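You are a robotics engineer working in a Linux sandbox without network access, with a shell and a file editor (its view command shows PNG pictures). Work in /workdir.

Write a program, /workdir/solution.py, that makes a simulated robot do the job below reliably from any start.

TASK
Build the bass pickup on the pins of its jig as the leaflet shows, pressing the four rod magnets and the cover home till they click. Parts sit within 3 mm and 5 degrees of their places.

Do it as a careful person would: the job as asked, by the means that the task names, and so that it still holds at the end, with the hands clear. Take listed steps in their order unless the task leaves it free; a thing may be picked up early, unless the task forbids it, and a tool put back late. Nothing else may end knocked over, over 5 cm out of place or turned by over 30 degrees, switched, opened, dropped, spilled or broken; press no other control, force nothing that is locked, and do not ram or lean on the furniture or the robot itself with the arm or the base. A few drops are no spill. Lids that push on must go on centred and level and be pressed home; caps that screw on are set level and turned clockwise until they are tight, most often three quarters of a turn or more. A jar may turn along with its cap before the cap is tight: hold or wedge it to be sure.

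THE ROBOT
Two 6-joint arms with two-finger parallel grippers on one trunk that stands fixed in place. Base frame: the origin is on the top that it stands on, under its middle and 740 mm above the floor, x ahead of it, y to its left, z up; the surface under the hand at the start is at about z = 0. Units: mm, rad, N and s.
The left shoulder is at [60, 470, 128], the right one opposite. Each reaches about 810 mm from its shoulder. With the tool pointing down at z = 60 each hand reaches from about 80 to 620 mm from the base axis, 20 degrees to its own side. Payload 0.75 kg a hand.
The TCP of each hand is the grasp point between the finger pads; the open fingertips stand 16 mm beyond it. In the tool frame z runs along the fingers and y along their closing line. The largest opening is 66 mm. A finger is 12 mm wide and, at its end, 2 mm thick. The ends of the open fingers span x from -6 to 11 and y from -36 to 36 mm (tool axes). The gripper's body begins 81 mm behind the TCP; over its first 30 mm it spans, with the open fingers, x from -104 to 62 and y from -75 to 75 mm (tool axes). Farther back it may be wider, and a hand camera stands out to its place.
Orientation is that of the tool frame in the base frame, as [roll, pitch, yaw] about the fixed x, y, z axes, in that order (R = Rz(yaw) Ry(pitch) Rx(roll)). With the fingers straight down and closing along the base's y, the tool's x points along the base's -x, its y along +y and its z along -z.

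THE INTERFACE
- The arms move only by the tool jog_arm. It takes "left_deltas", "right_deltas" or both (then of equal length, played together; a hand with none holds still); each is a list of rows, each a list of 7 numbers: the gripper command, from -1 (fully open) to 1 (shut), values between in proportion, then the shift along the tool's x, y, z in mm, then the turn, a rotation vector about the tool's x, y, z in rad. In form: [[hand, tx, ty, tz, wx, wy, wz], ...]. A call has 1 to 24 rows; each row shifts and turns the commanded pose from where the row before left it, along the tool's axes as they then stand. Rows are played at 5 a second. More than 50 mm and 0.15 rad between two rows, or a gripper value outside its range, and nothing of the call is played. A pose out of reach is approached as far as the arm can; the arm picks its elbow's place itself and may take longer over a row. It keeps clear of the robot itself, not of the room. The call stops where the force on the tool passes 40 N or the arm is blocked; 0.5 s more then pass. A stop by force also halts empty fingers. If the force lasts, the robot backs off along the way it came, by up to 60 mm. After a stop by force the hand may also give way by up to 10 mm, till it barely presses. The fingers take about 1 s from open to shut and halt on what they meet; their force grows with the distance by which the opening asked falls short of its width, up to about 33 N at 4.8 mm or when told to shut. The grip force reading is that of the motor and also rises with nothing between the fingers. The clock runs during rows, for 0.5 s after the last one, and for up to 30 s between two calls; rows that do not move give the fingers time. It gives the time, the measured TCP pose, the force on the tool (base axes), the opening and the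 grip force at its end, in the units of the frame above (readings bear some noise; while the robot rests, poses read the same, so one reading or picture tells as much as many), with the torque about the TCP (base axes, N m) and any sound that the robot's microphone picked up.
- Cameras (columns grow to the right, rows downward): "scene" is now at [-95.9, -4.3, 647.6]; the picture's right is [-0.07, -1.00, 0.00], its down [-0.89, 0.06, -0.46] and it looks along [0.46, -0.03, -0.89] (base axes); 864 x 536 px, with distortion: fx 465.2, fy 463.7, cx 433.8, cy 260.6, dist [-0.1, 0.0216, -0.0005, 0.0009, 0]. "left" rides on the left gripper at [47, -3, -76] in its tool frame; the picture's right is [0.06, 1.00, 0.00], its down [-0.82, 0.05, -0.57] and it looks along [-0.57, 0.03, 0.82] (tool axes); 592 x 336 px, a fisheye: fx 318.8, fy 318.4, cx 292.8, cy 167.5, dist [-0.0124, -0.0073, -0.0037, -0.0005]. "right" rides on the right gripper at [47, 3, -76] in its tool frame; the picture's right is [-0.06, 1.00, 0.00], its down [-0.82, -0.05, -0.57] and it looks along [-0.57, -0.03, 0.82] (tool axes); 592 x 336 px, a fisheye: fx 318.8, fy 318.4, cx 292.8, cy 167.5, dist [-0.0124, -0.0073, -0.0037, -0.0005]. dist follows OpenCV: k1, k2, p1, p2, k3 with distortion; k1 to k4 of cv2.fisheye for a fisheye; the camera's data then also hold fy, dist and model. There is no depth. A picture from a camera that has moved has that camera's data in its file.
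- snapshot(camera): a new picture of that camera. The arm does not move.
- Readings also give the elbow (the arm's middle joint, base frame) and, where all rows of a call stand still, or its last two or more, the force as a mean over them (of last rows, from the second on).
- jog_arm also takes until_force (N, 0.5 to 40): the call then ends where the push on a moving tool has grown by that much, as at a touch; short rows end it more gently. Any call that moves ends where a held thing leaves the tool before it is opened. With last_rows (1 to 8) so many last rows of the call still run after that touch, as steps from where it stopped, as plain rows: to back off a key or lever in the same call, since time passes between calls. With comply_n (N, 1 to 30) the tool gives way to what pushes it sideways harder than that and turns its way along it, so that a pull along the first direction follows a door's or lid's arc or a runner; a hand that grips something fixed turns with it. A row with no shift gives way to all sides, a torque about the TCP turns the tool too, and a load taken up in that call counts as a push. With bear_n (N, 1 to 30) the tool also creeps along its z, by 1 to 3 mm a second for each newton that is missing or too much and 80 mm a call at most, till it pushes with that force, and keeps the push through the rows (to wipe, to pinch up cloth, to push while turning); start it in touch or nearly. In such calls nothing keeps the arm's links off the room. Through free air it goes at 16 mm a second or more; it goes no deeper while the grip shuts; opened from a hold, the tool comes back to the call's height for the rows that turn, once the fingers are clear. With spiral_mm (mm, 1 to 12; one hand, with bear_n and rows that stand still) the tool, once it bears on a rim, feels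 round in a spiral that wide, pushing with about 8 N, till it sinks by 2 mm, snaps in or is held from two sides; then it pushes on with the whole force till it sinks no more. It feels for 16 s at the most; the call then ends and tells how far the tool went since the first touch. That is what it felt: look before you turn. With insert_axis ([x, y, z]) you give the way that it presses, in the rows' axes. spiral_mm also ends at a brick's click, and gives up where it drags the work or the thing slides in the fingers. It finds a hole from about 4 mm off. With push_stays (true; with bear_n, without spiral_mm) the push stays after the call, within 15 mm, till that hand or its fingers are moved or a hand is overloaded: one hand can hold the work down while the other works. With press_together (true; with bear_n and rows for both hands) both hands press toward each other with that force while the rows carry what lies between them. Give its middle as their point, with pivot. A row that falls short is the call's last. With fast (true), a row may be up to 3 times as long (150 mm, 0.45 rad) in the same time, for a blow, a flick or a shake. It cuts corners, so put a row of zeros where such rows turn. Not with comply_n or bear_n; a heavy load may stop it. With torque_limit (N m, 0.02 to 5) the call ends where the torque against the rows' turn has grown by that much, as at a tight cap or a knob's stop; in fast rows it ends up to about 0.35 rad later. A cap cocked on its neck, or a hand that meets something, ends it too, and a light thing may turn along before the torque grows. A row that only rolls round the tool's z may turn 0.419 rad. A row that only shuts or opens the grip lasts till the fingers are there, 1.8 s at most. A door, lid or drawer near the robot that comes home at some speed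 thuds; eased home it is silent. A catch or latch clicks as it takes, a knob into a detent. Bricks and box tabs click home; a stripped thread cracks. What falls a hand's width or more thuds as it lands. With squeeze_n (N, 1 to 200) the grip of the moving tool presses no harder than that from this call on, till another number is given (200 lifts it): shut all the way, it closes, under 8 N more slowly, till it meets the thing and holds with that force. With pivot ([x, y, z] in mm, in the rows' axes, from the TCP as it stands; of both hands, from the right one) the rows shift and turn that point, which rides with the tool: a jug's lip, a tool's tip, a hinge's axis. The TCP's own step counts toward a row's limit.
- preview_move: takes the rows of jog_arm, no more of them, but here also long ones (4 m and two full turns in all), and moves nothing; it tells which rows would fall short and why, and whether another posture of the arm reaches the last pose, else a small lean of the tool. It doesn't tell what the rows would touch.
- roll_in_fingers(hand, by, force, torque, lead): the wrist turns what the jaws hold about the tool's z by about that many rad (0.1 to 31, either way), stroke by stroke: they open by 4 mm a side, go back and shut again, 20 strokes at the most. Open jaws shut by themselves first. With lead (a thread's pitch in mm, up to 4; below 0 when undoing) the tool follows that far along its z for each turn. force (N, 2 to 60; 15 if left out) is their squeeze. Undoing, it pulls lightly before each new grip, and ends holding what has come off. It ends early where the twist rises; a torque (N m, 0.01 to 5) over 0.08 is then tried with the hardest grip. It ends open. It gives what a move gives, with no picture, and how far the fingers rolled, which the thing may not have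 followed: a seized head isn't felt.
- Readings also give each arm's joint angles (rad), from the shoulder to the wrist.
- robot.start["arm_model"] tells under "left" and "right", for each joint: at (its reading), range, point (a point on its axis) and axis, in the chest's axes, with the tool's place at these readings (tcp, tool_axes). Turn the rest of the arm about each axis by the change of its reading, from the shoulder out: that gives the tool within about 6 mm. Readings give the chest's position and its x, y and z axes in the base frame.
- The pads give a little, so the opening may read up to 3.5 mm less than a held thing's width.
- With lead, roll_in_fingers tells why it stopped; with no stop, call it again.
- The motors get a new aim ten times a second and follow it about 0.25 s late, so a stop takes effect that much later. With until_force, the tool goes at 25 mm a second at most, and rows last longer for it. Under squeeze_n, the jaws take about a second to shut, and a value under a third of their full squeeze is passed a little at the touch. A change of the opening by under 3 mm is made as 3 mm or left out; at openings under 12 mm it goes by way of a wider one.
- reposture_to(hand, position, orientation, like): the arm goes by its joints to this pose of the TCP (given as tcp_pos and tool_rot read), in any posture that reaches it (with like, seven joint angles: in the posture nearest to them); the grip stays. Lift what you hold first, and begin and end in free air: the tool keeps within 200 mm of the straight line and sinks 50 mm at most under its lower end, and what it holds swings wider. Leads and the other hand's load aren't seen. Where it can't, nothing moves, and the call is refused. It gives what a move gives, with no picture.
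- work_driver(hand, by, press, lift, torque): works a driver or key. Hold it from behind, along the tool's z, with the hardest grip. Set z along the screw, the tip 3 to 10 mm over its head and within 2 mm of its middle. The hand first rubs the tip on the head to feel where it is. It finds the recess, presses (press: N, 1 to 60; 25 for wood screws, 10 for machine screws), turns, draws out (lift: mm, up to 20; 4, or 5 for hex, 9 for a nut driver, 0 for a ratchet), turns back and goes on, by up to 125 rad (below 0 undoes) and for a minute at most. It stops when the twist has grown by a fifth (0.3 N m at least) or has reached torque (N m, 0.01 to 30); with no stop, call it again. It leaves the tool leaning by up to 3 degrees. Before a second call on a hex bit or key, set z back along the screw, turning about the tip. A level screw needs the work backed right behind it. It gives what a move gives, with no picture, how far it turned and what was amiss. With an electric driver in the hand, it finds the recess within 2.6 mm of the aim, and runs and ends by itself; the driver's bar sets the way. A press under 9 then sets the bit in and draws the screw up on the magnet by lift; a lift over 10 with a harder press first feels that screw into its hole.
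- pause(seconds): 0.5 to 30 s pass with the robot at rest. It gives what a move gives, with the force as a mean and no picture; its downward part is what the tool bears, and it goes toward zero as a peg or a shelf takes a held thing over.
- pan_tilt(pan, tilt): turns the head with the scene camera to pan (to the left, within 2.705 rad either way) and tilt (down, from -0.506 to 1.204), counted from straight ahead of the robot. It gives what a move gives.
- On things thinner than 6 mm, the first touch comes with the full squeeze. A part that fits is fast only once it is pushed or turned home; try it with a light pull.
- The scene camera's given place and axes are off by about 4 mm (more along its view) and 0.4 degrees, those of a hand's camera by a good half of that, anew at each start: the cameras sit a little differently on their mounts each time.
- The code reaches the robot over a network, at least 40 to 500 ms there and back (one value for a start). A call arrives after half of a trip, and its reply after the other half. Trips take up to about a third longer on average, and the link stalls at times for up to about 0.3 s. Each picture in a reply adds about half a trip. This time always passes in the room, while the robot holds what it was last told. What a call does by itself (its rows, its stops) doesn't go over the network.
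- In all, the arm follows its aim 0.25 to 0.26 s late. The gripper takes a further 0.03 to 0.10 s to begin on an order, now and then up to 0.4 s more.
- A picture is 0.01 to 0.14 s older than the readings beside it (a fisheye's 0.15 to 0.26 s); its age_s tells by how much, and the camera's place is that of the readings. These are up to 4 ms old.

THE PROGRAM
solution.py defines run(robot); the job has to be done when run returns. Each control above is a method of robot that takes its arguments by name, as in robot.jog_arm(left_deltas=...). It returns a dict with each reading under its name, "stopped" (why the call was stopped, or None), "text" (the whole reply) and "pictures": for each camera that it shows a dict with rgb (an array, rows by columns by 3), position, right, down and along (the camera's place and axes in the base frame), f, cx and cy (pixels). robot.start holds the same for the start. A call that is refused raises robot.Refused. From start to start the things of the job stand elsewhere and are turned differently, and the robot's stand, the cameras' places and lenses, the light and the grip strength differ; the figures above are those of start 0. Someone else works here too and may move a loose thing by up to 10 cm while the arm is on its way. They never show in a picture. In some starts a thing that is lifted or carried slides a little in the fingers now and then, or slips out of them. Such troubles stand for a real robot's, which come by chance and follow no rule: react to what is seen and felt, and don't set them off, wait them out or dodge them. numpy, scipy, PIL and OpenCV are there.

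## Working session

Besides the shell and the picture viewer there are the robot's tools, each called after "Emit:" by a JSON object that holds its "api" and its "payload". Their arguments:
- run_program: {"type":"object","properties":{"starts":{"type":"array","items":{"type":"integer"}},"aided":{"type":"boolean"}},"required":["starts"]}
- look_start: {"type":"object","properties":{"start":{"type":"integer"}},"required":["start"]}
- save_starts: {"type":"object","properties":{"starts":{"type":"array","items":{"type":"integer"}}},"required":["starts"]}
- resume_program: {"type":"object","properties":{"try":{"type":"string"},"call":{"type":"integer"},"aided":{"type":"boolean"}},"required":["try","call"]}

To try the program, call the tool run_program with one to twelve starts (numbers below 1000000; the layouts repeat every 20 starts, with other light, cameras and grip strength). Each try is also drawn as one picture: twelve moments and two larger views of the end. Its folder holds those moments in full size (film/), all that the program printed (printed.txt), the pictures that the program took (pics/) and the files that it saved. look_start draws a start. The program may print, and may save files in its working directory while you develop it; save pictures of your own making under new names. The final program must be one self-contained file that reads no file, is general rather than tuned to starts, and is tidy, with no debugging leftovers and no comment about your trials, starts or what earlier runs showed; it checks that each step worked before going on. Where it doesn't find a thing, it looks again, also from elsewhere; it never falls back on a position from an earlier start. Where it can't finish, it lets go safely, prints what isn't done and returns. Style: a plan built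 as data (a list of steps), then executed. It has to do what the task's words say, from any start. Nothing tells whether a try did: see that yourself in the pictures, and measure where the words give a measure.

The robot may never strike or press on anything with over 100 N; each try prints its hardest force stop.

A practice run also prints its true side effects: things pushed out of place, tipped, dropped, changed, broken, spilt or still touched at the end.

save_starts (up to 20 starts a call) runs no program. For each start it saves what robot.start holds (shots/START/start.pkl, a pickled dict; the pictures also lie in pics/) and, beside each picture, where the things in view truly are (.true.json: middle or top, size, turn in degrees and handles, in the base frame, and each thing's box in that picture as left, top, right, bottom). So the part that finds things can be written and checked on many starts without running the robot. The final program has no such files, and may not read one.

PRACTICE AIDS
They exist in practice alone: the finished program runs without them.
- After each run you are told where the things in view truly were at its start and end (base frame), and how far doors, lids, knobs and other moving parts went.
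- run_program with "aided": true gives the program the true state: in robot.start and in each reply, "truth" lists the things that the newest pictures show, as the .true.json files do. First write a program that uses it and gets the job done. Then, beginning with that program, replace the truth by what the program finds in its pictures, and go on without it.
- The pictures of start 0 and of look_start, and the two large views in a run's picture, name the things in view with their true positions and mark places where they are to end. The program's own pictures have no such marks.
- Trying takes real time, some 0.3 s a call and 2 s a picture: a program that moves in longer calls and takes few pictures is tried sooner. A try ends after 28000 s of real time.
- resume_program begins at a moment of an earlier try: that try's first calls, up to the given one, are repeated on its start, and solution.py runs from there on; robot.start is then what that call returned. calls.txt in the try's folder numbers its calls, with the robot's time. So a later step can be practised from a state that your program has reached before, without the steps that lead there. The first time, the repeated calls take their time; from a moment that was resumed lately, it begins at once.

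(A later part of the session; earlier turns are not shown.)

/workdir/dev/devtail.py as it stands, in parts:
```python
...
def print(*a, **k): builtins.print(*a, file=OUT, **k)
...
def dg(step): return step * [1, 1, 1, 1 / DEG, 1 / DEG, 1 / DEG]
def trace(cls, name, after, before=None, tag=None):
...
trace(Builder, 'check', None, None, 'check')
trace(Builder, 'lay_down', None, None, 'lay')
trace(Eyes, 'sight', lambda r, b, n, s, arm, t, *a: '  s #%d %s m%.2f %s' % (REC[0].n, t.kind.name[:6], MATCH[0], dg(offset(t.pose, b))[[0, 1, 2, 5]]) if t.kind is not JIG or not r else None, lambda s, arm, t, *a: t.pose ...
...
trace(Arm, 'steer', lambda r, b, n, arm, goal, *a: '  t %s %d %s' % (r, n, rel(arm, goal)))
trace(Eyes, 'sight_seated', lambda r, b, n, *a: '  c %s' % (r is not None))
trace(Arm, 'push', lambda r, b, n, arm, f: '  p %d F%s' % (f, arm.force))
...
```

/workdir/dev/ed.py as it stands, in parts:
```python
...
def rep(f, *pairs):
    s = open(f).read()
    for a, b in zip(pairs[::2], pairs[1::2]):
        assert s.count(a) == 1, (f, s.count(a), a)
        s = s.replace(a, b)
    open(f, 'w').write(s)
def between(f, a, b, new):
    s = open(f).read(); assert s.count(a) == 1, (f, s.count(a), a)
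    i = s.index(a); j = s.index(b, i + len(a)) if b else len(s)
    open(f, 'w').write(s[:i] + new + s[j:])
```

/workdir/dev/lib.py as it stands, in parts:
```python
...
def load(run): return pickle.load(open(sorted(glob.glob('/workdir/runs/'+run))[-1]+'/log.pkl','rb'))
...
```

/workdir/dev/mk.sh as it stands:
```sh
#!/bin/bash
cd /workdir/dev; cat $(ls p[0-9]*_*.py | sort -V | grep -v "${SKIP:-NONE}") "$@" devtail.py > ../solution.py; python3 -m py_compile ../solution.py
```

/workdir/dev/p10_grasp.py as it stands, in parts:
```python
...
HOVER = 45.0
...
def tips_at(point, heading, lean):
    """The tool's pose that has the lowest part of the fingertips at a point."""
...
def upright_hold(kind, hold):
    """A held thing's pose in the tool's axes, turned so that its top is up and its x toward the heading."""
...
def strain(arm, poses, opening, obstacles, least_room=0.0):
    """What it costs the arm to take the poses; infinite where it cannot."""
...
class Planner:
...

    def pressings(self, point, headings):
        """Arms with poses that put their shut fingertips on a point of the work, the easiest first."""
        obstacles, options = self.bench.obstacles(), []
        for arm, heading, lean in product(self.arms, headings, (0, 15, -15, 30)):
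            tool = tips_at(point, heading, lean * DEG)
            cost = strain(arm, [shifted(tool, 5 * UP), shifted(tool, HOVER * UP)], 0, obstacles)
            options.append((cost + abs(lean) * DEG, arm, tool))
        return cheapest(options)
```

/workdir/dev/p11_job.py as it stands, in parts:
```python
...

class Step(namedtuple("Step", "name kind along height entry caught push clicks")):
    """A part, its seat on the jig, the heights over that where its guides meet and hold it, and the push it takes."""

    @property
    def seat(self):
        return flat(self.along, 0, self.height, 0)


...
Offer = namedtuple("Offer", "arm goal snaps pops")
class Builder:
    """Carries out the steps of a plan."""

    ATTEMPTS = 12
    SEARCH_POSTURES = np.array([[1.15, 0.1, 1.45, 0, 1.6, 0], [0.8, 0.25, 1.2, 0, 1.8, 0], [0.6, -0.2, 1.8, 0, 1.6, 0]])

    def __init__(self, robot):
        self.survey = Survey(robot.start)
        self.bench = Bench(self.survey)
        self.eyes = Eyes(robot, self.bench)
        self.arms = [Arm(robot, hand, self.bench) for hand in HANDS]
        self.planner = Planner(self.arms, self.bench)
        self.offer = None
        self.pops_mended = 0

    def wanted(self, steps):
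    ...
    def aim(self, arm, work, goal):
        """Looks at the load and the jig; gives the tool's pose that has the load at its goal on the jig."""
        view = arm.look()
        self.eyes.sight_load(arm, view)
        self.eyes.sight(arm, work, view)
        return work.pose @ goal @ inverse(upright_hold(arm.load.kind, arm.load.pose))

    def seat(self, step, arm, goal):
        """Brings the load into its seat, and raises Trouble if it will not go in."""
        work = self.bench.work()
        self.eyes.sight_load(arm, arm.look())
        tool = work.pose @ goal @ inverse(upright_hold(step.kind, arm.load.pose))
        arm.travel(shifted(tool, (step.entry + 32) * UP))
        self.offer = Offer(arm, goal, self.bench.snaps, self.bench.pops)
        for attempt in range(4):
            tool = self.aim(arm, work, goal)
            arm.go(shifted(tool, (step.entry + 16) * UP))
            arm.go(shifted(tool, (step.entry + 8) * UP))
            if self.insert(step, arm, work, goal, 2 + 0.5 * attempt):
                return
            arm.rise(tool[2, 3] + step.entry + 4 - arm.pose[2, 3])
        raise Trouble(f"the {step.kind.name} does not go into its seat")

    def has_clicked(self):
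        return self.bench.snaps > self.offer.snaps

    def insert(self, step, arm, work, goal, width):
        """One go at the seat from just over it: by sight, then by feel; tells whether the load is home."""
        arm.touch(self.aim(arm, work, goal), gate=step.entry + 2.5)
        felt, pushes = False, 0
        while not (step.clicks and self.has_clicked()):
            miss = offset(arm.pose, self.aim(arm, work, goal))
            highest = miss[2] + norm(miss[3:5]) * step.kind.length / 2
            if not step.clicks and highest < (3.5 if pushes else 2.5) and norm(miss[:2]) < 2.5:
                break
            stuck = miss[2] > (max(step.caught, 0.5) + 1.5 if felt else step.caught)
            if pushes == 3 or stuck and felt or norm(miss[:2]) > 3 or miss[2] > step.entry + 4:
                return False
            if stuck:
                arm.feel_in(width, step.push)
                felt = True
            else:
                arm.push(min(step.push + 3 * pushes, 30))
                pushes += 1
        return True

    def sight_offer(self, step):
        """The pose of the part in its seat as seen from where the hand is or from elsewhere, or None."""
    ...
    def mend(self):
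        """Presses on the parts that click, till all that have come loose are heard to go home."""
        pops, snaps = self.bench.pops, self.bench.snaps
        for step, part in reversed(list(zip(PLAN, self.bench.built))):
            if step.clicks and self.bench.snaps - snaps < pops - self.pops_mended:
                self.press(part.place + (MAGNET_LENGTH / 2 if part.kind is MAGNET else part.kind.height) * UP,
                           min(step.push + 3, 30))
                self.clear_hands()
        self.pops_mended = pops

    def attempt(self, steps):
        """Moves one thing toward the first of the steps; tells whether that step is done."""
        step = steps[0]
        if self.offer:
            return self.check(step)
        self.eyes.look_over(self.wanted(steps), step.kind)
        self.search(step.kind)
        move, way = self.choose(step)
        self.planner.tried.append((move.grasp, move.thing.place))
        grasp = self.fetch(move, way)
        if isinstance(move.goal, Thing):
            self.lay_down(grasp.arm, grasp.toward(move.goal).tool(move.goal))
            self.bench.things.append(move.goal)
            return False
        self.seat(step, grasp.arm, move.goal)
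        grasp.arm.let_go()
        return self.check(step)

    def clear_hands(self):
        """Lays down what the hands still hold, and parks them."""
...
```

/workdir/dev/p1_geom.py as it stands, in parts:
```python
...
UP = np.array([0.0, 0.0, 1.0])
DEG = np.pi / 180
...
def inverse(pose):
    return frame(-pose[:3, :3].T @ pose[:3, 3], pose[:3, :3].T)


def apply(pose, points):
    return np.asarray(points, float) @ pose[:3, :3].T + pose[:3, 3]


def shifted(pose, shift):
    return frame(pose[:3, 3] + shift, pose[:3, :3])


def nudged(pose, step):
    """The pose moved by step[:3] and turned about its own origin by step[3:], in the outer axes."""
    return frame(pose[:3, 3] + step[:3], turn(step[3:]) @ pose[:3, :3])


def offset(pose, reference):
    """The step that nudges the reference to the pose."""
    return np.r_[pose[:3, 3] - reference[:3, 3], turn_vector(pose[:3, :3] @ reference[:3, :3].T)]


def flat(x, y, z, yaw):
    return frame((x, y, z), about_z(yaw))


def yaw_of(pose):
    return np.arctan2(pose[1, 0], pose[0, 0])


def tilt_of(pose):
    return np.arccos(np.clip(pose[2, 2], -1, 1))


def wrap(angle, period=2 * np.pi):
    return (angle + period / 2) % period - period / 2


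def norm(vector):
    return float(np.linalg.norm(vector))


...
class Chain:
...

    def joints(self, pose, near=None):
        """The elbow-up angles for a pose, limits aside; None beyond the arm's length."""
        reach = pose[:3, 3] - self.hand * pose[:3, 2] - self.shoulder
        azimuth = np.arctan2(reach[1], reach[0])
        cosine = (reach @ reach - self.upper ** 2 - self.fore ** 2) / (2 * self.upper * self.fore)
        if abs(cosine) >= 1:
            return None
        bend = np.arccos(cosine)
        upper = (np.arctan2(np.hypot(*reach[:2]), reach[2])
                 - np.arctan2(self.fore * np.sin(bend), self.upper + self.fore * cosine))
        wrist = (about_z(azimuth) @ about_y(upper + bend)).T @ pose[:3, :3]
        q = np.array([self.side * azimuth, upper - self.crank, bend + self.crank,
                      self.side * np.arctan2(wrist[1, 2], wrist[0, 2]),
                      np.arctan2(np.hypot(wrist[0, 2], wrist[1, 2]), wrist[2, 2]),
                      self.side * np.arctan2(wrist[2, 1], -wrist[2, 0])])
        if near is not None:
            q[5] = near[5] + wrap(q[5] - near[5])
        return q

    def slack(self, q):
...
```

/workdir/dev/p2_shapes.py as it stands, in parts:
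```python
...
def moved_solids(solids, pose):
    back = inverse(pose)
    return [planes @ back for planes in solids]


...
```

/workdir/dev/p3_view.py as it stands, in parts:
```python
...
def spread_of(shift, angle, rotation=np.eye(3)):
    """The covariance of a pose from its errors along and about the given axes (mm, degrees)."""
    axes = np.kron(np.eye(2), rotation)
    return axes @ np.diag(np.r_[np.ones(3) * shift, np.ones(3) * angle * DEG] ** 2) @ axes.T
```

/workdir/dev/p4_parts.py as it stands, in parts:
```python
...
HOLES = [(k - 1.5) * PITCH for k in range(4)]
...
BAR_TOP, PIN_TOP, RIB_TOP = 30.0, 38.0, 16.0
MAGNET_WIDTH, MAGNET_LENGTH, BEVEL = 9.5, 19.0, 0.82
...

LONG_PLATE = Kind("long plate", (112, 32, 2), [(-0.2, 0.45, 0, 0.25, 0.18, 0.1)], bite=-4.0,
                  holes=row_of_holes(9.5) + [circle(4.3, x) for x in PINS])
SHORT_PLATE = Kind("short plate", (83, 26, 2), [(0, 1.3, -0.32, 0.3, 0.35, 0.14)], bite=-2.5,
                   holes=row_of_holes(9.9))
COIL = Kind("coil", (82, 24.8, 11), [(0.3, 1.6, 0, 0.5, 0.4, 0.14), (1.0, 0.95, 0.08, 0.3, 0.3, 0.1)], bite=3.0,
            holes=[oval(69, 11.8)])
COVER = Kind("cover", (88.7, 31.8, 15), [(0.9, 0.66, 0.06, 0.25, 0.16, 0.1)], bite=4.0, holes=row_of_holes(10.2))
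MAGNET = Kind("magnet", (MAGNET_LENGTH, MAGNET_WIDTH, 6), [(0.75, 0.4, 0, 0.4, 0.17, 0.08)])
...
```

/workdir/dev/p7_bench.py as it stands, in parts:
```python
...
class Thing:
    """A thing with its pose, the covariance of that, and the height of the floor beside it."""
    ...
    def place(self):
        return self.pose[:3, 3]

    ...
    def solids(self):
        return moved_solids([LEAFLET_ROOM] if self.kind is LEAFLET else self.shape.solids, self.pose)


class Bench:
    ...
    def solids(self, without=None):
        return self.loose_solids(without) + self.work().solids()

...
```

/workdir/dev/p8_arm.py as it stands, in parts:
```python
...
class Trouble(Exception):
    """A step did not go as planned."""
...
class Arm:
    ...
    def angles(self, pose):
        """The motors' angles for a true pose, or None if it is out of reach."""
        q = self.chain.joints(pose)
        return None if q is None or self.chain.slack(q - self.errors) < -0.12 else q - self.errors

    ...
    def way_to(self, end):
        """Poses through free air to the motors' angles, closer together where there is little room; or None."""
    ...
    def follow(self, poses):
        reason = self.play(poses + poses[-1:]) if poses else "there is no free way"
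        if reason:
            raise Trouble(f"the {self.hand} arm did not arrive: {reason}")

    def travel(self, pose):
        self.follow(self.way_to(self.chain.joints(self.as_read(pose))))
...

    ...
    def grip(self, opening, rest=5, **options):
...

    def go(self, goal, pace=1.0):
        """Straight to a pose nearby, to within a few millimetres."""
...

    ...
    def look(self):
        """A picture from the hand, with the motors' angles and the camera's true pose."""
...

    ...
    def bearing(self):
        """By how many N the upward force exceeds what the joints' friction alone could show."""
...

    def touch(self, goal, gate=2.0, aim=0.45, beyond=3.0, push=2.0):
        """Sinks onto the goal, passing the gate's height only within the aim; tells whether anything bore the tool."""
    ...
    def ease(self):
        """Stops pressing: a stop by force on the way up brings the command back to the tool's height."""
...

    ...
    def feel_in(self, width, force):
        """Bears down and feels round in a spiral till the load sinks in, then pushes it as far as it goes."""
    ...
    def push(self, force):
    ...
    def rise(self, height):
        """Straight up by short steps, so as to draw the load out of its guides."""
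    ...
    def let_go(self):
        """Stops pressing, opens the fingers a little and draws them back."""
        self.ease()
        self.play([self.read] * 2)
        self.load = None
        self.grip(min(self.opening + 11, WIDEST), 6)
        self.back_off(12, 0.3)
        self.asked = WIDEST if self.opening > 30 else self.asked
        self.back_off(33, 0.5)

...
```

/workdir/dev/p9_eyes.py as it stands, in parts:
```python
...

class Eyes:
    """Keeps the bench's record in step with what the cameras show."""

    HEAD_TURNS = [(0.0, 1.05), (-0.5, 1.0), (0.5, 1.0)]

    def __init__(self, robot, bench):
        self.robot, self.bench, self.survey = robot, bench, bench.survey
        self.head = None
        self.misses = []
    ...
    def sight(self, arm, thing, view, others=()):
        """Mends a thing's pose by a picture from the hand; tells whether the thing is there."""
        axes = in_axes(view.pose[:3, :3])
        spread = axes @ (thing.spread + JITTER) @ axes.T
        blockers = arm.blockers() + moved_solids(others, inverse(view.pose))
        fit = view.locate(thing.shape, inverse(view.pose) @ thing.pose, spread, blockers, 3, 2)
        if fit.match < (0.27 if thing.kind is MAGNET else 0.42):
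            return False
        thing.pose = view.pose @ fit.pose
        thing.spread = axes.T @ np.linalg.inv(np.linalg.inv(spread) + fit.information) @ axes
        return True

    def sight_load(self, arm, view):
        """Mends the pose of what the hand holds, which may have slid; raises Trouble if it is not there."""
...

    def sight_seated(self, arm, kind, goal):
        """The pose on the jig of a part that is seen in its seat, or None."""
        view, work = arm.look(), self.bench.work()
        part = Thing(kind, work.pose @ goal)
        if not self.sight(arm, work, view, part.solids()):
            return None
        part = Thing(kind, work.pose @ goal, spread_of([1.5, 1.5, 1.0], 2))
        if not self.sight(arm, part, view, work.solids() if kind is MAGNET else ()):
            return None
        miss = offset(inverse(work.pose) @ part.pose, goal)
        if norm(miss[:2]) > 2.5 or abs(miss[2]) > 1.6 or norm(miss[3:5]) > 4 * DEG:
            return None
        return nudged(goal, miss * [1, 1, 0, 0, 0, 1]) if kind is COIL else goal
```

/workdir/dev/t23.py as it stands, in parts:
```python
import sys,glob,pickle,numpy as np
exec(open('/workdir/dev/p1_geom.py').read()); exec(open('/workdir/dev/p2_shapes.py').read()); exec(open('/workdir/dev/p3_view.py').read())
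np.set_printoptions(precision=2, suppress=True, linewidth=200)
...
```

Emit:
{"api": "resume_program", "payload": {"try": "034_start122", "call": 473, "aided": true}}

```text
start 122: the program ran to its end; ended at 733 s after 2 calls; force stops 0; side effects: pk bottom is still touched; pk cover is still touched; picture: runs/036_start122/film.png
truly, at the start (base frame, mm): long bobbin plate middle [306.0, 349.0, 17.0], turned -116.0 degrees; copper coil middle [464.0, 75.0, 6.0], turned -161.0 degrees; short bobbin plate middle [378.0, 314.0, 17.0], turned -116.0 degrees; rod magnet middle [173.0, 76.0, 5.0], turned 43.0 degrees; rod magnet middle [197.0, -41.0, 5.0], turned 16.0 degrees; rod magnet middle [209.0, 74.0, 5.0], turned -26.0 degrees; rod magnet middle [283.0, 64.0, 5.0], turned 39.0 degrees; oval pickup cover middle [406.0, -77.0, 8.0], turned 40.0 degrees; ribbed parts board middle [342.0, 332.0, 8.0], turned -116.0 degrees; magnet rack middle [300.0, -140.0, 7.0], turned -90.0 degrees
truly, at the end (base frame, mm): long bobbin plate middle [370.0, 80.0, 31.0], turned -90.0 degrees; copper coil middle [371.0, 80.0, 38.0], turned -90.0 degrees; short bobbin plate middle [370.0, 80.0, 44.0], turned 91.0 degrees; rod magnet middle [370.0, 109.0, 40.0], turned -106.0 degrees; rod magnet middle [371.0, 71.0, 40.0], turned -91.0 degrees; rod magnet middle [371.0, 52.0, 40.0], turned -120.0 degrees; rod magnet middle [370.0, 90.0, 40.0], turned -135.0 degrees; oval pickup cover middle [371.0, 81.0, 40.0], turned 90.0 degrees; magnet rack middle [300.0, -140.0, 7.0], turned -90.0 degrees; ribbed parts board middle [342.0, 332.0, 8.0], turned -116.0 degrees; leaflet middle [644.0, 51.0, 133.0], turned -86.0 degrees
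start t727.7 [370.4  84.4  53.6] [-179.64   21.32  -87.27] [7.0, 8.8, 11.7] 30.9  
push t731.6 [371.   85.3  50.8] [-178.89   23.09  -87.21] [-3.8, -12.2, 31.3] 30.9 pop, pop, snap 
ease t732.8 [370.6  85.3  51.2] [-178.95   22.98  -87.1 ] [-1.1, -3.7, 1.5] 30.9  ose now lies on the row's line, as far along as the tool got
```

```bash
cd /workdir/dev; mkdir -p old/v34; cp p*.py devtail.py old/v34/; cat ed.py mk.sh; cat > /tmp/e1.py <<'E'
from ed import *
rep('p4_parts.py', 'bite=-4.0,', 'bite=-5.3,', 'bite=-2.5,', 'bite=-3.5,')
rep('p1_geom.py', '''def tilt_of(pose):
    return np.arccos(np.clip(pose[2, 2], -1, 1))


''', '', 'def joints(self, pose, near=None):', 'def joints(self, pose):', '''        q = np.array([self.side * azimuth, upper - self.crank, bend + self.crank,
                      self.side * np.arctan2(wrist[1, 2], wrist[0, 2]),
                      np.arctan2(np.hypot(wrist[0, 2], wrist[1, 2]), wrist[2, 2]),
                      self.side * np.arctan2(wrist[2, 1], -wrist[2, 0])])
        if near is not None:
            q[5] = near[5] + wrap(q[5] - near[5])
        return q
''', '''        return np.array([self.side * azimuth, upper - self.crank, bend + self.crank,
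                         self.side * np.arctan2(wrist[1, 2], wrist[0, 2]),
                         np.arctan2(np.hypot(wrist[0, 2], wrist[1, 2]), wrist[2, 2]),
                         self.side * np.arctan2(wrist[2, 1], -wrist[2, 0])])
''')
rep('p8_arm.py', '''        """Stops pressing, opens the fingers a little and draws them back."""
        self.ease()
        self.play([self.read] * 2)
        self.load = None
        self.grip(min(self.opening + 11, WIDEST), 6)
''', '''        """Opens the fingers a little, stops pressing and draws them back."""
        self.load = None
        self.grip(min(self.opening + 11, WIDEST), 6)
        if self.bearing() > 0:
            self.ease()
''')
rep('p9_eyes.py', '''"""Mends a thing's pose by a picture from the hand; tells whether the thing is there."""''',
 '''"""Mends a thing's pose by a picture from the hand; gives the match, or zero if the thing is not there."""''',
'''        if fit.match < (0.27 if thing.kind is MAGNET else 0.42):
            return False
''', '''        if fit.match < (0.27 if thing.kind is MAGNET else 0.42):
            return 0.0
''', '''fit.information) @ axes
        return True
''', '''fit.information) @ axes
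        return fit.match
''')
s = open('p9_eyes.py').read()
s = s[:s.index('    def sight_seated(')] + '''    def sight_seated(self, arm, kind, goal, entry):
        """The pose on the jig of a part that is seen in its seat, or over it up to the entry's height; or None."""
        view, work = arm.look(), self.bench.work()
        if not self.sight(arm, work, view, Thing(kind, work.pose @ goal).solids()):
            return None
        found = [(0.0, None)]
        for lift in (0.0, 0.6 * entry):
            part = Thing(kind, shifted(work.pose @ goal, lift * UP), spread_of([1.5, 1.5, 1 + lift / 3], 2 + lift / 3))
            match = self.sight(arm, part, view, work.solids() if kind is MAGNET else ())
            found.append((match - 0.05 * bool(lift), inverse(work.pose) @ part.pose))
        pose = max(found, key=lambda entry: entry[0])[1]
        return pose if pose is not None and is_near(pose, goal, entry + 1.5, 12 * DEG) else None
'''
s = s.replace('''class Eyes:''', '''def is_near(pose, seat, height=1.6, tilt=4 * DEG):
    """Whether a part is in line with its seat, and no higher and no more tilted than given."""
    miss = offset(pose, seat)
    return norm(miss[:2]) < 2.5 and -1.6 < miss[2] < height and norm(miss[3:5]) < tilt


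class Eyes:''').replace('key=lambda entry: entry[0])[1]\n        return pose if', 'key=lambda option: option[0])[1]\n        return pose if')
open('p9_eyes.py', 'w').write(s)
rep('p10_grasp.py', '''    def pressings(self, point, headings):
        """Arms with poses that put their shut fingertips on a point of the work, the easiest first."""
''', '''    def pressings(self, point, heading, opening):
        """Arms with poses that put their fingertips on a point of the work, the easiest and most upright first."""
''', '''        for arm, heading, lean in product(self.arms, headings, (0, 15, -15, 30)):
            tool = tips_at(point, heading, lean * DEG)
            cost = strain(arm, [shifted(tool, 5 * UP), shifted(tool, HOVER * UP)], 0, obstacles)
            options.append((cost + abs(lean) * DEG, arm, tool))
''', '''        for arm, about, lean in product(self.arms, (0, np.pi), (0, 15, -15, 30)):
            tool = tips_at(point, heading + about, lean * DEG)
            cost = strain(arm, [shifted(tool, 5 * UP), shifted(tool, HOVER * UP)], opening, obstacles)
            options.append((cost + abs(lean) / 15, arm, tool))
''')
between('p11_job.py', 'class Step(', 'Offer = ', '''class Guide(namedtuple("Guide", "entry caught free spirals")):
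    """The heights over a seat at which its guides meet the part, hold it, and can be left to lead it home;
    and for each go at the seat the width of the spiral in which it is felt for, if it is."""


class Step(namedtuple("Step", "name kind along height guide push clicks")):
    """A part, its seat on the jig, how it is led there, and the push that it takes."""

    @property
    def seat(self):
        return flat(self.along, 0, self.height, 0)


BY_FEEL, BY_SIGHT = (2, 2.5, 3, 3.5), (0, 0, 0, 2, 2.5, 3)

PLAN = [
    Step("long plate onto the pins", LONG_PLATE, 0, BAR_TOP, Guide(8, 5, 2.5, BY_FEEL), 6, False),
    *[Step(f"magnet {number} pressed into the long plate", MAGNET, hole, BAR_TOP + MAGNET_LENGTH / 2,
           Guide(2, -1, -np.inf, BY_FEEL), 9, True) for number, hole in enumerate(reversed(HOLES), 1)],
    Step("coil round the magnets", COIL, 0, BAR_TOP + 2, Guide(17, 13, 5, BY_SIGHT), 5, False),
    Step("short plate onto the magnets", SHORT_PLATE, 0, BAR_TOP + 13, Guide(6, 0, 5.3, BY_SIGHT), 5, False),
    Step("cover pressed on", COVER, 0, BAR_TOP + 2, Guide(13, 0, 8, BY_SIGHT), 28, True),
]

''')
between('p11_job.py', '    def seat(self, step, arm, goal):', '    def attempt(', '''    def seat(self, step, arm, goal):
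        """Brings the load into its seat's guides, and raises Trouble if it will not go in."""
        work, entry = self.bench.work(), step.guide.entry
        self.eyes.sight_load(arm, arm.look())
        tool = work.pose @ goal @ inverse(upright_hold(step.kind, arm.load.pose))
        arm.travel(shifted(tool, (entry + 32) * UP))
        self.offer = Offer(arm, goal, self.bench.snaps, self.bench.pops)
        for width in step.guide.spirals:
            tool = self.aim(arm, work, goal)
            arm.go(shifted(tool, (entry + 16) * UP))
            arm.go(shifted(tool, (entry + 8) * UP))
            if self.insert(step, arm, work, goal, width):
                return
            arm.rise(tool[2, 3] + entry + 4 - arm.pose[2, 3])
        raise Trouble(f"the {step.kind.name} does not go into its seat")

    def has_clicked(self):
        return self.bench.snaps > self.offer.snaps

    def insert(self, step, arm, work, goal, width):
        """One go at the seat from just over it: by sight, then by feel; tells whether the load can be let go."""
        guide, force = step.guide, min(step.push, 9)
        arm.touch(self.aim(arm, work, goal), gate=guide.entry + 2.2)
        felt, pushes = False, 0
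        while not (step.clicks and self.has_clicked()):
            miss = offset(arm.pose, self.aim(arm, work, goal))
            highest = miss[2] + max(norm(miss[3:5]) - DEG, 0) * step.kind.length / 2
            if highest < guide.free + bool(pushes) and norm(miss[:2]) < 2.5:
                break
            stuck = miss[2] > (max(guide.caught, 0.5) + 1.5 if felt else guide.caught)
            if pushes == 3 or stuck and (felt or not width) or norm(miss[:2]) > 3 or miss[2] > guide.entry + 4:
                return False
            if stuck:
                arm.feel_in(width, force)
                felt = True
            else:
                arm.push(force + 3 * pushes)
                pushes += 1
        return True

    def sight_offer(self, step):
        """The pose of the part in its seat's guides as seen from where a hand is or from elsewhere, or None."""
        arm = next((arm for arm in self.arms if not arm.parked), self.offer.arm)
        seat = step.kind, self.offer.goal, step.guide.entry
        pose = None if arm.parked else self.eyes.sight_seated(arm, *seat)
        if pose is None:
            lookouts = [q for (_, lean), q in self.lookouts(arm, 20) if lean >= 0]
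            for q in sorted(lookouts, key=lambda q: norm(q - arm.chain.joints(arm.command)))[2:12:3]:
                way = pose is None and arm.way_to(q)
                if way:
                    arm.asked = WIDEST
                    arm.follow(way + way[-1:])
                    pose = self.eyes.sight_seated(arm, *seat)
        return pose

    def check(self, step):
        """Presses on the part that was left in the guides till it is home; tells whether it is, and records it."""
        goal = self.offer.goal
        for presses in range(self.PRESSES + 1):
            pose = self.sight_offer(step)
            if step.clicks and self.has_clicked():
                home = pose is not None or self.bench.pops == self.offer.pops
            else:
                home = pose is not None and is_near(pose, goal) and (not step.clicks or presses == self.PRESSES)
            if home or pose is None or presses == self.PRESSES:
                break
            self.press(Thing(step.kind, pose), step.push + 2 * presses)
        if home:
            play = offset(pose, goal) * [1, 1, 0, 0, 0, 1] if step.kind is COIL else np.zeros(6)
            self.bench.built.append(Thing(step.kind, nudged(goal, play)))
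        self.offer = None
        return home

    def press(self, part, force):
        """Presses with the fingertips on a part on the jig: shut on a magnet, else astride the magnets' row."""
        self.clear_hands()
        jig = self.survey.jig
        top, heading, opening = (MAGNET_LENGTH / 2, np.pi / 2, 0) if part.kind is MAGNET else (part.kind.height, 0, 17)
        for _, arm, tool in self.planner.pressings(apply(jig, part.place + top * UP), yaw_of(jig) + heading, opening):
            way = arm.way_to(arm.angles(shifted(tool, HOVER * UP)))
            if way:
                break
        else:
            raise Trouble("no hand can press on the work")
        arm.follow(way)
        work = self.bench.work()
        self.eyes.sight(arm, work, arm.look(), moved_solids(part.solids(), jig) if self.offer else ())
        tool = work.pose @ inverse(jig) @ tool
        arm.grip(opening, 7)
        arm.go(shifted(tool, 12 * UP))
        arm.touch(tool, gate=6, aim=0.8, beyond=3 + max(part.place[2] - self.offer.goal[2, 3], 0) if self.offer else 3)
        arm.push(min(force, 30))
        arm.go(shifted(arm.pose, HOVER * UP), 0.5)
        arm.grip(WIDEST, 6)

    def mend(self):
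        """Presses on the parts that click, till as many as have come loose are heard to go home again."""
        clicking = [(step, part) for step, part in zip(PLAN, self.bench.built) if step.clicks]

        def lacking():
            return len(clicking) - (self.bench.snaps - self.bench.pops) - self.unheard
        for more, (step, part) in product((3, 8), sorted(clicking[::-1], key=lambda entry: entry[0].push)):
            if lacking() > 0:
                self.press(part, step.push + more)
        if lacking() > 0:
            print("a part was pressed again and again, but its click was not heard")
            self.unheard += lacking()

''')
rep('p11_job.py', '''    ATTEMPTS = 12
''', '''    ATTEMPTS, PRESSES = 12, 3
''', 'self.pops_mended = 0\n', 'self.unheard = 0\n', '''                self.clear_hands()
                self.mend()
                if done and self.bench.pops == self.pops_mended:
                    return
                done = done or self.attempt(steps)
''', '''                self.clear_hands()
                if not self.offer:
                    self.mend()
                    self.clear_hands()
                if done:
                    return
                done = self.attempt(steps)
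''')
rep('devtail.py', "'  c %s' % (r is not None))", "'  c %s' % (r is not None and dg(offset(r, a[3]))))", "trace(Builder, 'lay_down'", "trace(Builder, 'press', None, lambda s, part, f: print('  PRESS', part.kind.name, f), 'press')\ntrace(Builder, 'lay_down'")
E
python3 /tmp/e1.py 2>&1 || PYTHONPATH=. python3 /tmp/e1.py; grep -n "tilt_of\|near=" p*.py devtail.py; grep -n "^Offer\|def attempt" p11_job.py
```

```text
import sys
def rep(f, *pairs):
    s = open(f).read()
    for a, b in zip(pairs[::2], pairs[1::2]):
        assert s.count(a) == 1, (f, s.count(a), a)
        s = s.replace(a, b)
    open(f, 'w').write(s)
def between(f, a, b, new):
    s = open(f).read(); assert s.count(a) == 1, (f, s.count(a), a)
    i = s.index(a); j = s.index(b, i + len(a)) if b else len(s)
    open(f, 'w').write(s[:i] + new + s[j:])
#!/bin/bash
cd /workdir/dev; cat $(ls p[0-9]*_*.py | sort -V | grep -v "${SKIP:-NONE}") "$@" devtail.py > ../solution.py; python3 -m py_compile ../solution.py
Traceback (most recent call last):
  File "/tmp/e1.py", line 1, in <module>
    from ed import *
ModuleNotFoundError: No module named 'ed'
29:Offer = namedtuple("Offer", "arm goal snaps pops")
284:    def attempt(self, steps):
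```

```bash
cd /workdir/dev; cat > /tmp/e2.py <<'E'
from ed import *
between('p11_job.py', '    def press(self, part, force):', '    def mend(', '''    def press(self, part, force, proud=0.0):
        """Presses a part into its seat with the fingertips: shut on a magnet, else astride the magnets' row."""
        self.clear_hands()
        jig = self.survey.jig
        top, heading, opening = (MAGNET_LENGTH / 2, np.pi / 2, 0) if part.kind is MAGNET else (part.kind.height, 0, 17)
        for _, arm, tool in self.planner.pressings(apply(jig, part.place + top * UP), yaw_of(jig) + heading, opening):
            way = arm.way_to(arm.angles(shifted(tool, HOVER * UP)))
            if way:
                break
        else:
            raise Trouble("no hand can press on the work")
        arm.follow(way)
        work = self.bench.work()
        self.eyes.sight(arm, work, arm.look(), moved_solids(part.solids(), shifted(jig, proud * UP)))
        tool = work.pose @ inverse(jig) @ tool
        arm.grip(opening, 7)
        arm.go(shifted(tool, (proud + 12) * UP))
        arm.touch(tool, gate=proud + 4, aim=0.8)
        arm.push(min(force, 30))
        arm.go(shifted(arm.pose, HOVER * UP), 0.5)
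        arm.grip(WIDEST, 6)

''')
rep('p11_job.py', 'self.press(Thing(step.kind, pose), step.push + 2 * presses)', 'self.press(Thing(step.kind, goal), step.push + 2 * presses, max(offset(pose, goal)[2], 0))')
rep('devtail.py', "lambda s, part, f: print(", "lambda s, part, f, *a: print(")
E
PYTHONPATH=. python3 /tmp/e2.py; ./mk.sh
```

```text
(no output)
```

Emit:
{"api": "run_program", "payload": {"starts": [120,122,123,127,133,124,121,102], "aided": true}}

```text
start 120: the program ran to its end; ended at 767 s after 547 calls; force stops 0; side effects: none; picture: runs/037_start120/film.png
truly, at the start (base frame, mm): long bobbin plate middle [326.0, 187.0, 17.0], turned -94.0 degrees; copper coil middle [407.0, 69.0, 6.0], turned -7.0 degrees; short bobbin plate middle [406.0, 181.0, 17.0], turned -94.0 degrees; rod magnet middle [297.0, 49.0, 5.0], turned 12.0 degrees; rod magnet middle [460.0, -171.0, 5.0], turned -114.0 degrees; rod magnet middle [459.0, -259.0, 5.0], turned -48.0 degrees; rod magnet middle [516.0, -124.0, 5.0], turned -24.0 degrees; oval pickup cover middle [184.0, 5.0, 8.0], turned -115.0 degrees; ribbed parts board middle [366.0, 184.0, 8.0], turned -94.0 degrees; magnet rack middle [430.0, -279.0, 7.0], turned -51.0 degrees; leaflet middle [657.0, -37.0, 133.0], turned -95.0 degrees
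truly, at the end (base frame, mm): long bobbin plate middle [370.0, -70.0, 31.0], turned 90.0 degrees; short bobbin plate middle [370.0, -70.0, 44.0], turned 90.0 degrees; rod magnet middle [370.0, -41.0, 40.0], turned -91.0 degrees; rod magnet middle [370.0, -79.0, 40.0], turned -90.0 degrees; rod magnet middle [370.0, -98.0, 40.0], turned -29.0 degrees; rod magnet middle [370.0, -60.0, 40.0], turned -92.0 degrees; oval pickup cover middle [370.0, -70.0, 40.0], turned -90.0 degrees; magnet rack middle [429.0, -279.0, 7.0], turned -51.0 degrees; ribbed parts board middle [366.0, 184.0, 8.0], turned -94.0 degrees

start 122: the program ran to its end; ended at 871 s after 582 calls; force stops 0; side effects: none; picture: runs/037_start122/film.png
truly, at the start (base frame, mm): long bobbin plate middle [306.0, 349.0, 17.0], turned -116.0 degrees; copper coil middle [464.0, 75.0, 6.0], turned -161.0 degrees; short bobbin plate middle [378.0, 314.0, 17.0], turned -116.0 degrees; rod magnet middle [173.0, 76.0, 5.0], turned 43.0 degrees; rod magnet middle [197.0, -41.0, 5.0], turned 16.0 degrees; rod magnet middle [209.0, 74.0, 5.0], turned -26.0 degrees; rod magnet middle [283.0, 64.0, 5.0], turned 39.0 degrees; oval pickup cover middle [406.0, -77.0, 8.0], turned 40.0 degrees; ribbed parts board middle [342.0, 332.0, 8.0], turned -116.0 degrees; magnet rack middle [300.0, -140.0, 7.0], turned -90.0 degrees
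truly, at the end (base frame, mm): long bobbin plate middle [370.0, 80.0, 31.0], turned -90.0 degrees; short bobbin plate middle [371.0, 80.0, 44.0], turned 90.0 degrees; rod magnet middle [370.0, 108.0, 40.0], turned -104.0 degrees; rod magnet middle [370.0, 70.0, 40.0], turned -90.0 degrees; rod magnet middle [370.0, 51.0, 40.0], turned -119.0 degrees; rod magnet middle [370.0, 89.0, 40.0], turned -135.0 degrees; oval pickup cover middle [370.0, 80.0, 40.0], turned 89.0 degrees; ribbed parts board middle [342.0, 332.0, 8.0], turned -116.0 degrees; magnet rack middle [300.0, -140.0, 7.0], turned -90.0 degrees

start 123: the program ran to its end; ended at 809 s after 526 calls; force stops 0; side effects: none; picture: runs/037_start123/film.png
truly, at the start (base frame, mm): long bobbin plate middle [195.0, 182.0, 17.0], turned -59.0 degrees; copper coil middle [320.0, -325.0, 6.0], turned 59.0 degrees; short bobbin plate middle [263.0, 223.0, 17.0], turned -59.0 degrees; rod magnet middle [183.0, 49.0, 5.0], turned 47.0 degrees; rod magnet middle [327.0, -178.0, 5.0], turned 63.0 degrees; rod magnet middle [215.0, -422.0, 5.0], turned 156.0 degrees; rod magnet middle [47.0, -220.0, 5.0], turned -6.0 degrees; oval pickup cover middle [131.0, -163.0, 8.0], turned -10.0 degrees; ribbed parts board middle [229.0, 203.0, 8.0], turned -59.0 degrees; leaflet middle [492.0, 15.0, 133.0], turned -94.0 degrees; magnet rack middle [200.0, -290.0, 7.0], turned -90.0 degrees
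truly, at the end (base frame, mm): long bobbin plate middle [270.0, -70.0, 31.0], turned 90.0 degrees; short bobbin plate middle [270.0, -70.0, 44.0], turned 91.0 degrees; rod magnet middle [270.0, -79.0, 40.0], turned -74.0 degrees; rod magnet middle [270.0, -60.0, 40.0], turned -59.0 degrees; rod magnet middle [270.0, -41.0, 40.0], turned -75.0 degrees; rod magnet middle [270.0, -98.0, 40.0], turned -134.0 degrees; oval pickup cover middle [270.0, -70.0, 40.0], turned 90.0 degrees; magnet rack middle [200.0, -290.0, 7.0], turned -90.0 degrees; ribbed parts board middle [229.0, 203.0, 8.0], turned -59.0 degrees

start 127: the program ran to its end; ended at 789 s after 602 calls; force stops 0; side effects: none; picture: runs/037_start127/film.png
truly, at the start (base frame, mm): long bobbin plate middle [249.0, 256.0, 17.0], turned -112.0 degrees; copper coil middle [103.0, 12.0, 6.0], turned 9.0 degrees; short bobbin plate middle [323.0, 226.0, 17.0], turned -112.0 degrees; rod magnet middle [357.0, -100.0, 5.0], turned -18.0 degrees; rod magnet middle [447.0, -261.0, 5.0], turned -115.0 degrees; rod magnet middle [293.0, -132.0, 5.0], turned -65.0 degrees; rod magnet middle [179.0, 41.0, 5.0], turned 173.0 degrees; oval pickup cover middle [310.0, -217.0, 8.0], turned -98.0 degrees; leaflet middle [536.0, 55.0, 133.0], turned -90.0 degrees; magnet rack middle [200.0, -190.0, 7.0], turned -90.0 degrees; ribbed parts board middle [286.0, 241.0, 8.0], turned -112.0 degrees
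truly, at the end (base frame, mm): long bobbin plate middle [270.0, 30.0, 31.0], turned -90.0 degrees; short bobbin plate middle [271.0, 30.0, 44.0], turned -90.0 degrees; rod magnet middle [270.0, 20.0, 40.0], turned -45.0 degrees; rod magnet middle [270.0, 58.0, 40.0], turned -75.0 degrees; rod magnet middle [270.0, 39.0, 40.0], turned -76.0 degrees; rod magnet middle [270.0, 1.0, 40.0], turned -103.0 degrees; oval pickup cover middle [270.0, 30.0, 40.0], turned -90.0 degrees; ribbed parts board middle [286.0, 241.0, 8.0], turned -112.0 degrees; magnet rack middle [200.0, -190.0, 7.0], turned -90.0 degrees

start 133: the program ran to its end; ended at 808 s after 550 calls; force stops 0; side effects: none; picture: runs/037_start133/film.png
truly, at the start (base frame, mm): long bobbin plate middle [245.0, 147.0, 17.0], turned -51.0 degrees; copper coil middle [225.0, -92.0, 6.0], turned 161.0 degrees; short bobbin plate middle [307.0, 197.0, 17.0], turned -51.0 degrees; rod magnet middle [450.0, -84.0, 5.0], turned -12.0 degrees; rod magnet middle [311.0, -51.0, 5.0], turned -79.0 degrees; rod magnet middle [386.0, -249.0, 5.0], turned 107.0 degrees; rod magnet middle [223.0, -163.0, 5.0], turned 116.0 degrees; oval pickup cover middle [490.0, -443.0, 8.0], turned 133.0 degrees; ribbed parts board middle [276.0, 172.0, 8.0], turned -51.0 degrees; leaflet middle [598.0, -82.0, 133.0], turned -86.0 degrees; magnet rack middle [300.0, -290.0, 7.0], turned -90.0 degrees
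truly, at the end (base frame, mm): long bobbin plate middle [370.0, -70.0, 31.0], turned 90.0 degrees; short bobbin plate middle [370.0, -70.0, 44.0], turned 90.0 degrees; rod magnet middle [370.0, -42.0, 40.0], turned -101.0 degrees; rod magnet middle [370.0, -61.0, 40.0], turned -105.0 degrees; rod magnet middle [370.0, -80.0, 40.0], turned -73.0 degrees; rod magnet middle [370.0, -99.0, 40.0], turned -136.0 degrees; oval pickup cover middle [370.0, -70.0, 40.0], turned 90.0 degrees; magnet rack middle [300.0, -290.0, 7.0], turned -90.0 degrees; ribbed parts board middle [276.0, 172.0, 8.0], turned -51.0 degrees

start 124: the program ran to its end; ended at 757 s after 580 calls; force stops 0; side effects: none; picture: runs/037_start124/film.png
truly, at the start (base frame, mm): long bobbin plate middle [286.0, 248.0, 17.0], turned -62.0 degrees; copper coil middle [343.0, -136.0, 6.0], turned 15.0 degrees; short bobbin plate middle [357.0, 285.0, 17.0], turned -62.0 degrees; rod magnet middle [274.0, -308.0, 5.0], turned 43.0 degrees; rod magnet middle [164.0, -46.0, 5.0], turned 147.0 degrees; rod magnet middle [451.0, 99.0, 5.0], turned 33.0 degrees; rod magnet middle [440.0, -72.0, 5.0], turned -55.0 degrees; oval pickup cover middle [406.0, 71.0, 8.0], turned -90.0 degrees; magnet rack middle [250.0, -190.0, 7.0], turned -90.0 degrees; leaflet middle [593.0, 9.0, 133.0], turned -86.0 degrees; ribbed parts board middle [322.0, 266.0, 8.0], turned -62.0 degrees
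truly, at the end (base frame, mm): long bobbin plate middle [320.0, 30.0, 31.0], turned -90.0 degrees; short bobbin plate middle [320.0, 30.0, 44.0], turned -90.0 degrees; rod magnet middle [320.0, 59.0, 40.0], turned -102.0 degrees; rod magnet middle [320.0, 2.0, 40.0], turned -91.0 degrees; rod magnet middle [320.0, 21.0, 40.0], turned -59.0 degrees; rod magnet middle [320.0, 40.0, 40.0], turned -120.0 degrees; oval pickup cover middle [320.0, 30.0, 40.0], turned 90.0 degrees; ribbed parts board middle [322.0, 266.0, 8.0], turned -62.0 degrees; magnet rack middle [250.0, -190.0, 7.0], turned -90.0 degrees

start 121: the program ran to its end; ended at 1225 s after 824 calls; force stops 0; side effects: none; picture: runs/037_start121/film.png
truly, at the start (base frame, mm): long bobbin plate middle [273.0, 143.0, 17.0], turned -57.0 degrees; copper coil middle [546.0, -268.0, 6.0], turned -32.0 degrees; short bobbin plate middle [340.0, 187.0, 17.0], turned -57.0 degrees; rod magnet middle [357.0, 25.0, 5.0], turned -97.0 degrees; rod magnet middle [283.0, -261.0, 5.0], turned 67.0 degrees; rod magnet middle [206.0, 17.0, 5.0], turned 113.0 degrees; rod magnet middle [399.0, -90.0, 5.0], turned 164.0 degrees; oval pickup cover middle [98.0, -78.0, 8.0], turned 55.0 degrees; ribbed parts board middle [307.0, 165.0, 8.0], turned -57.0 degrees; leaflet middle [539.0, 32.0, 133.0], turned -86.0 degrees; magnet rack middle [200.0, -290.0, 7.0], turned -90.0 degrees
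truly, at the end (base frame, mm): long bobbin plate middle [270.0, -70.0, 31.0], turned 90.0 degrees; short bobbin plate middle [271.0, -70.0, 44.0], turned 90.0 degrees; rod magnet middle [270.0, -79.0, 40.0], turned -75.0 degrees; rod magnet middle [270.0, -41.0, 40.0], turned 73.0 degrees; rod magnet middle [270.0, -98.0, 40.0], turned -70.0 degrees; rod magnet middle [270.0, -60.0, 40.0], turned -15.0 degrees; oval pickup cover middle [270.0, -70.0, 40.0], turned 90.0 degrees; magnet rack middle [200.0, -290.0, 7.0], turned -90.0 degrees; ribbed parts board middle [307.0, 165.0, 8.0], turned -57.0 degrees

start 102: the program ran to its end; ended at 890 s after 644 calls; force stops 0; side effects: none; picture: runs/037_start102/film.png
truly, at the start (base frame, mm): long bobbin plate middle [306.0, 349.0, 17.0], turned -116.0 degrees; copper coil middle [464.0, 75.0, 6.0], turned -161.0 degrees; short bobbin plate middle [378.0, 314.0, 17.0], turned -116.0 degrees; rod magnet middle [173.0, 76.0, 5.0], turned 43.0 degrees; rod magnet middle [197.0, -41.0, 5.0], turned 16.0 degrees; rod magnet middle [209.0, 74.0, 5.0], turned -26.0 degrees; rod magnet middle [283.0, 64.0, 5.0], turned 39.0 degrees; oval pickup cover middle [406.0, -77.0, 8.0], turned 40.0 degrees; ribbed parts board middle [342.0, 332.0, 8.0], turned -116.0 degrees; magnet rack middle [300.0, -140.0, 7.0], turned -90.0 degrees
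truly, at the end (base frame, mm): long bobbin plate middle [370.0, 80.0, 31.0], turned -90.0 degrees; short bobbin plate middle [371.0, 80.0, 44.0], turned -90.0 degrees; rod magnet middle [370.0, 108.0, 40.0], turned -135.0 degrees; rod magnet middle [370.0, 70.0, 40.0], turned -105.0 degrees; rod magnet middle [370.0, 51.0, 40.0], turned -105.0 degrees; rod magnet middle [370.0, 89.0, 40.0], turned -135.0 degrees; oval pickup cover middle [370.0, 80.0, 40.0], turned 90.0 degrees; ribbed parts board middle [342.0, 332.0, 8.0], turned -116.0 degrees; magnet rack middle [300.0, -140.0, 7.0], turned -90.0 degrees
```

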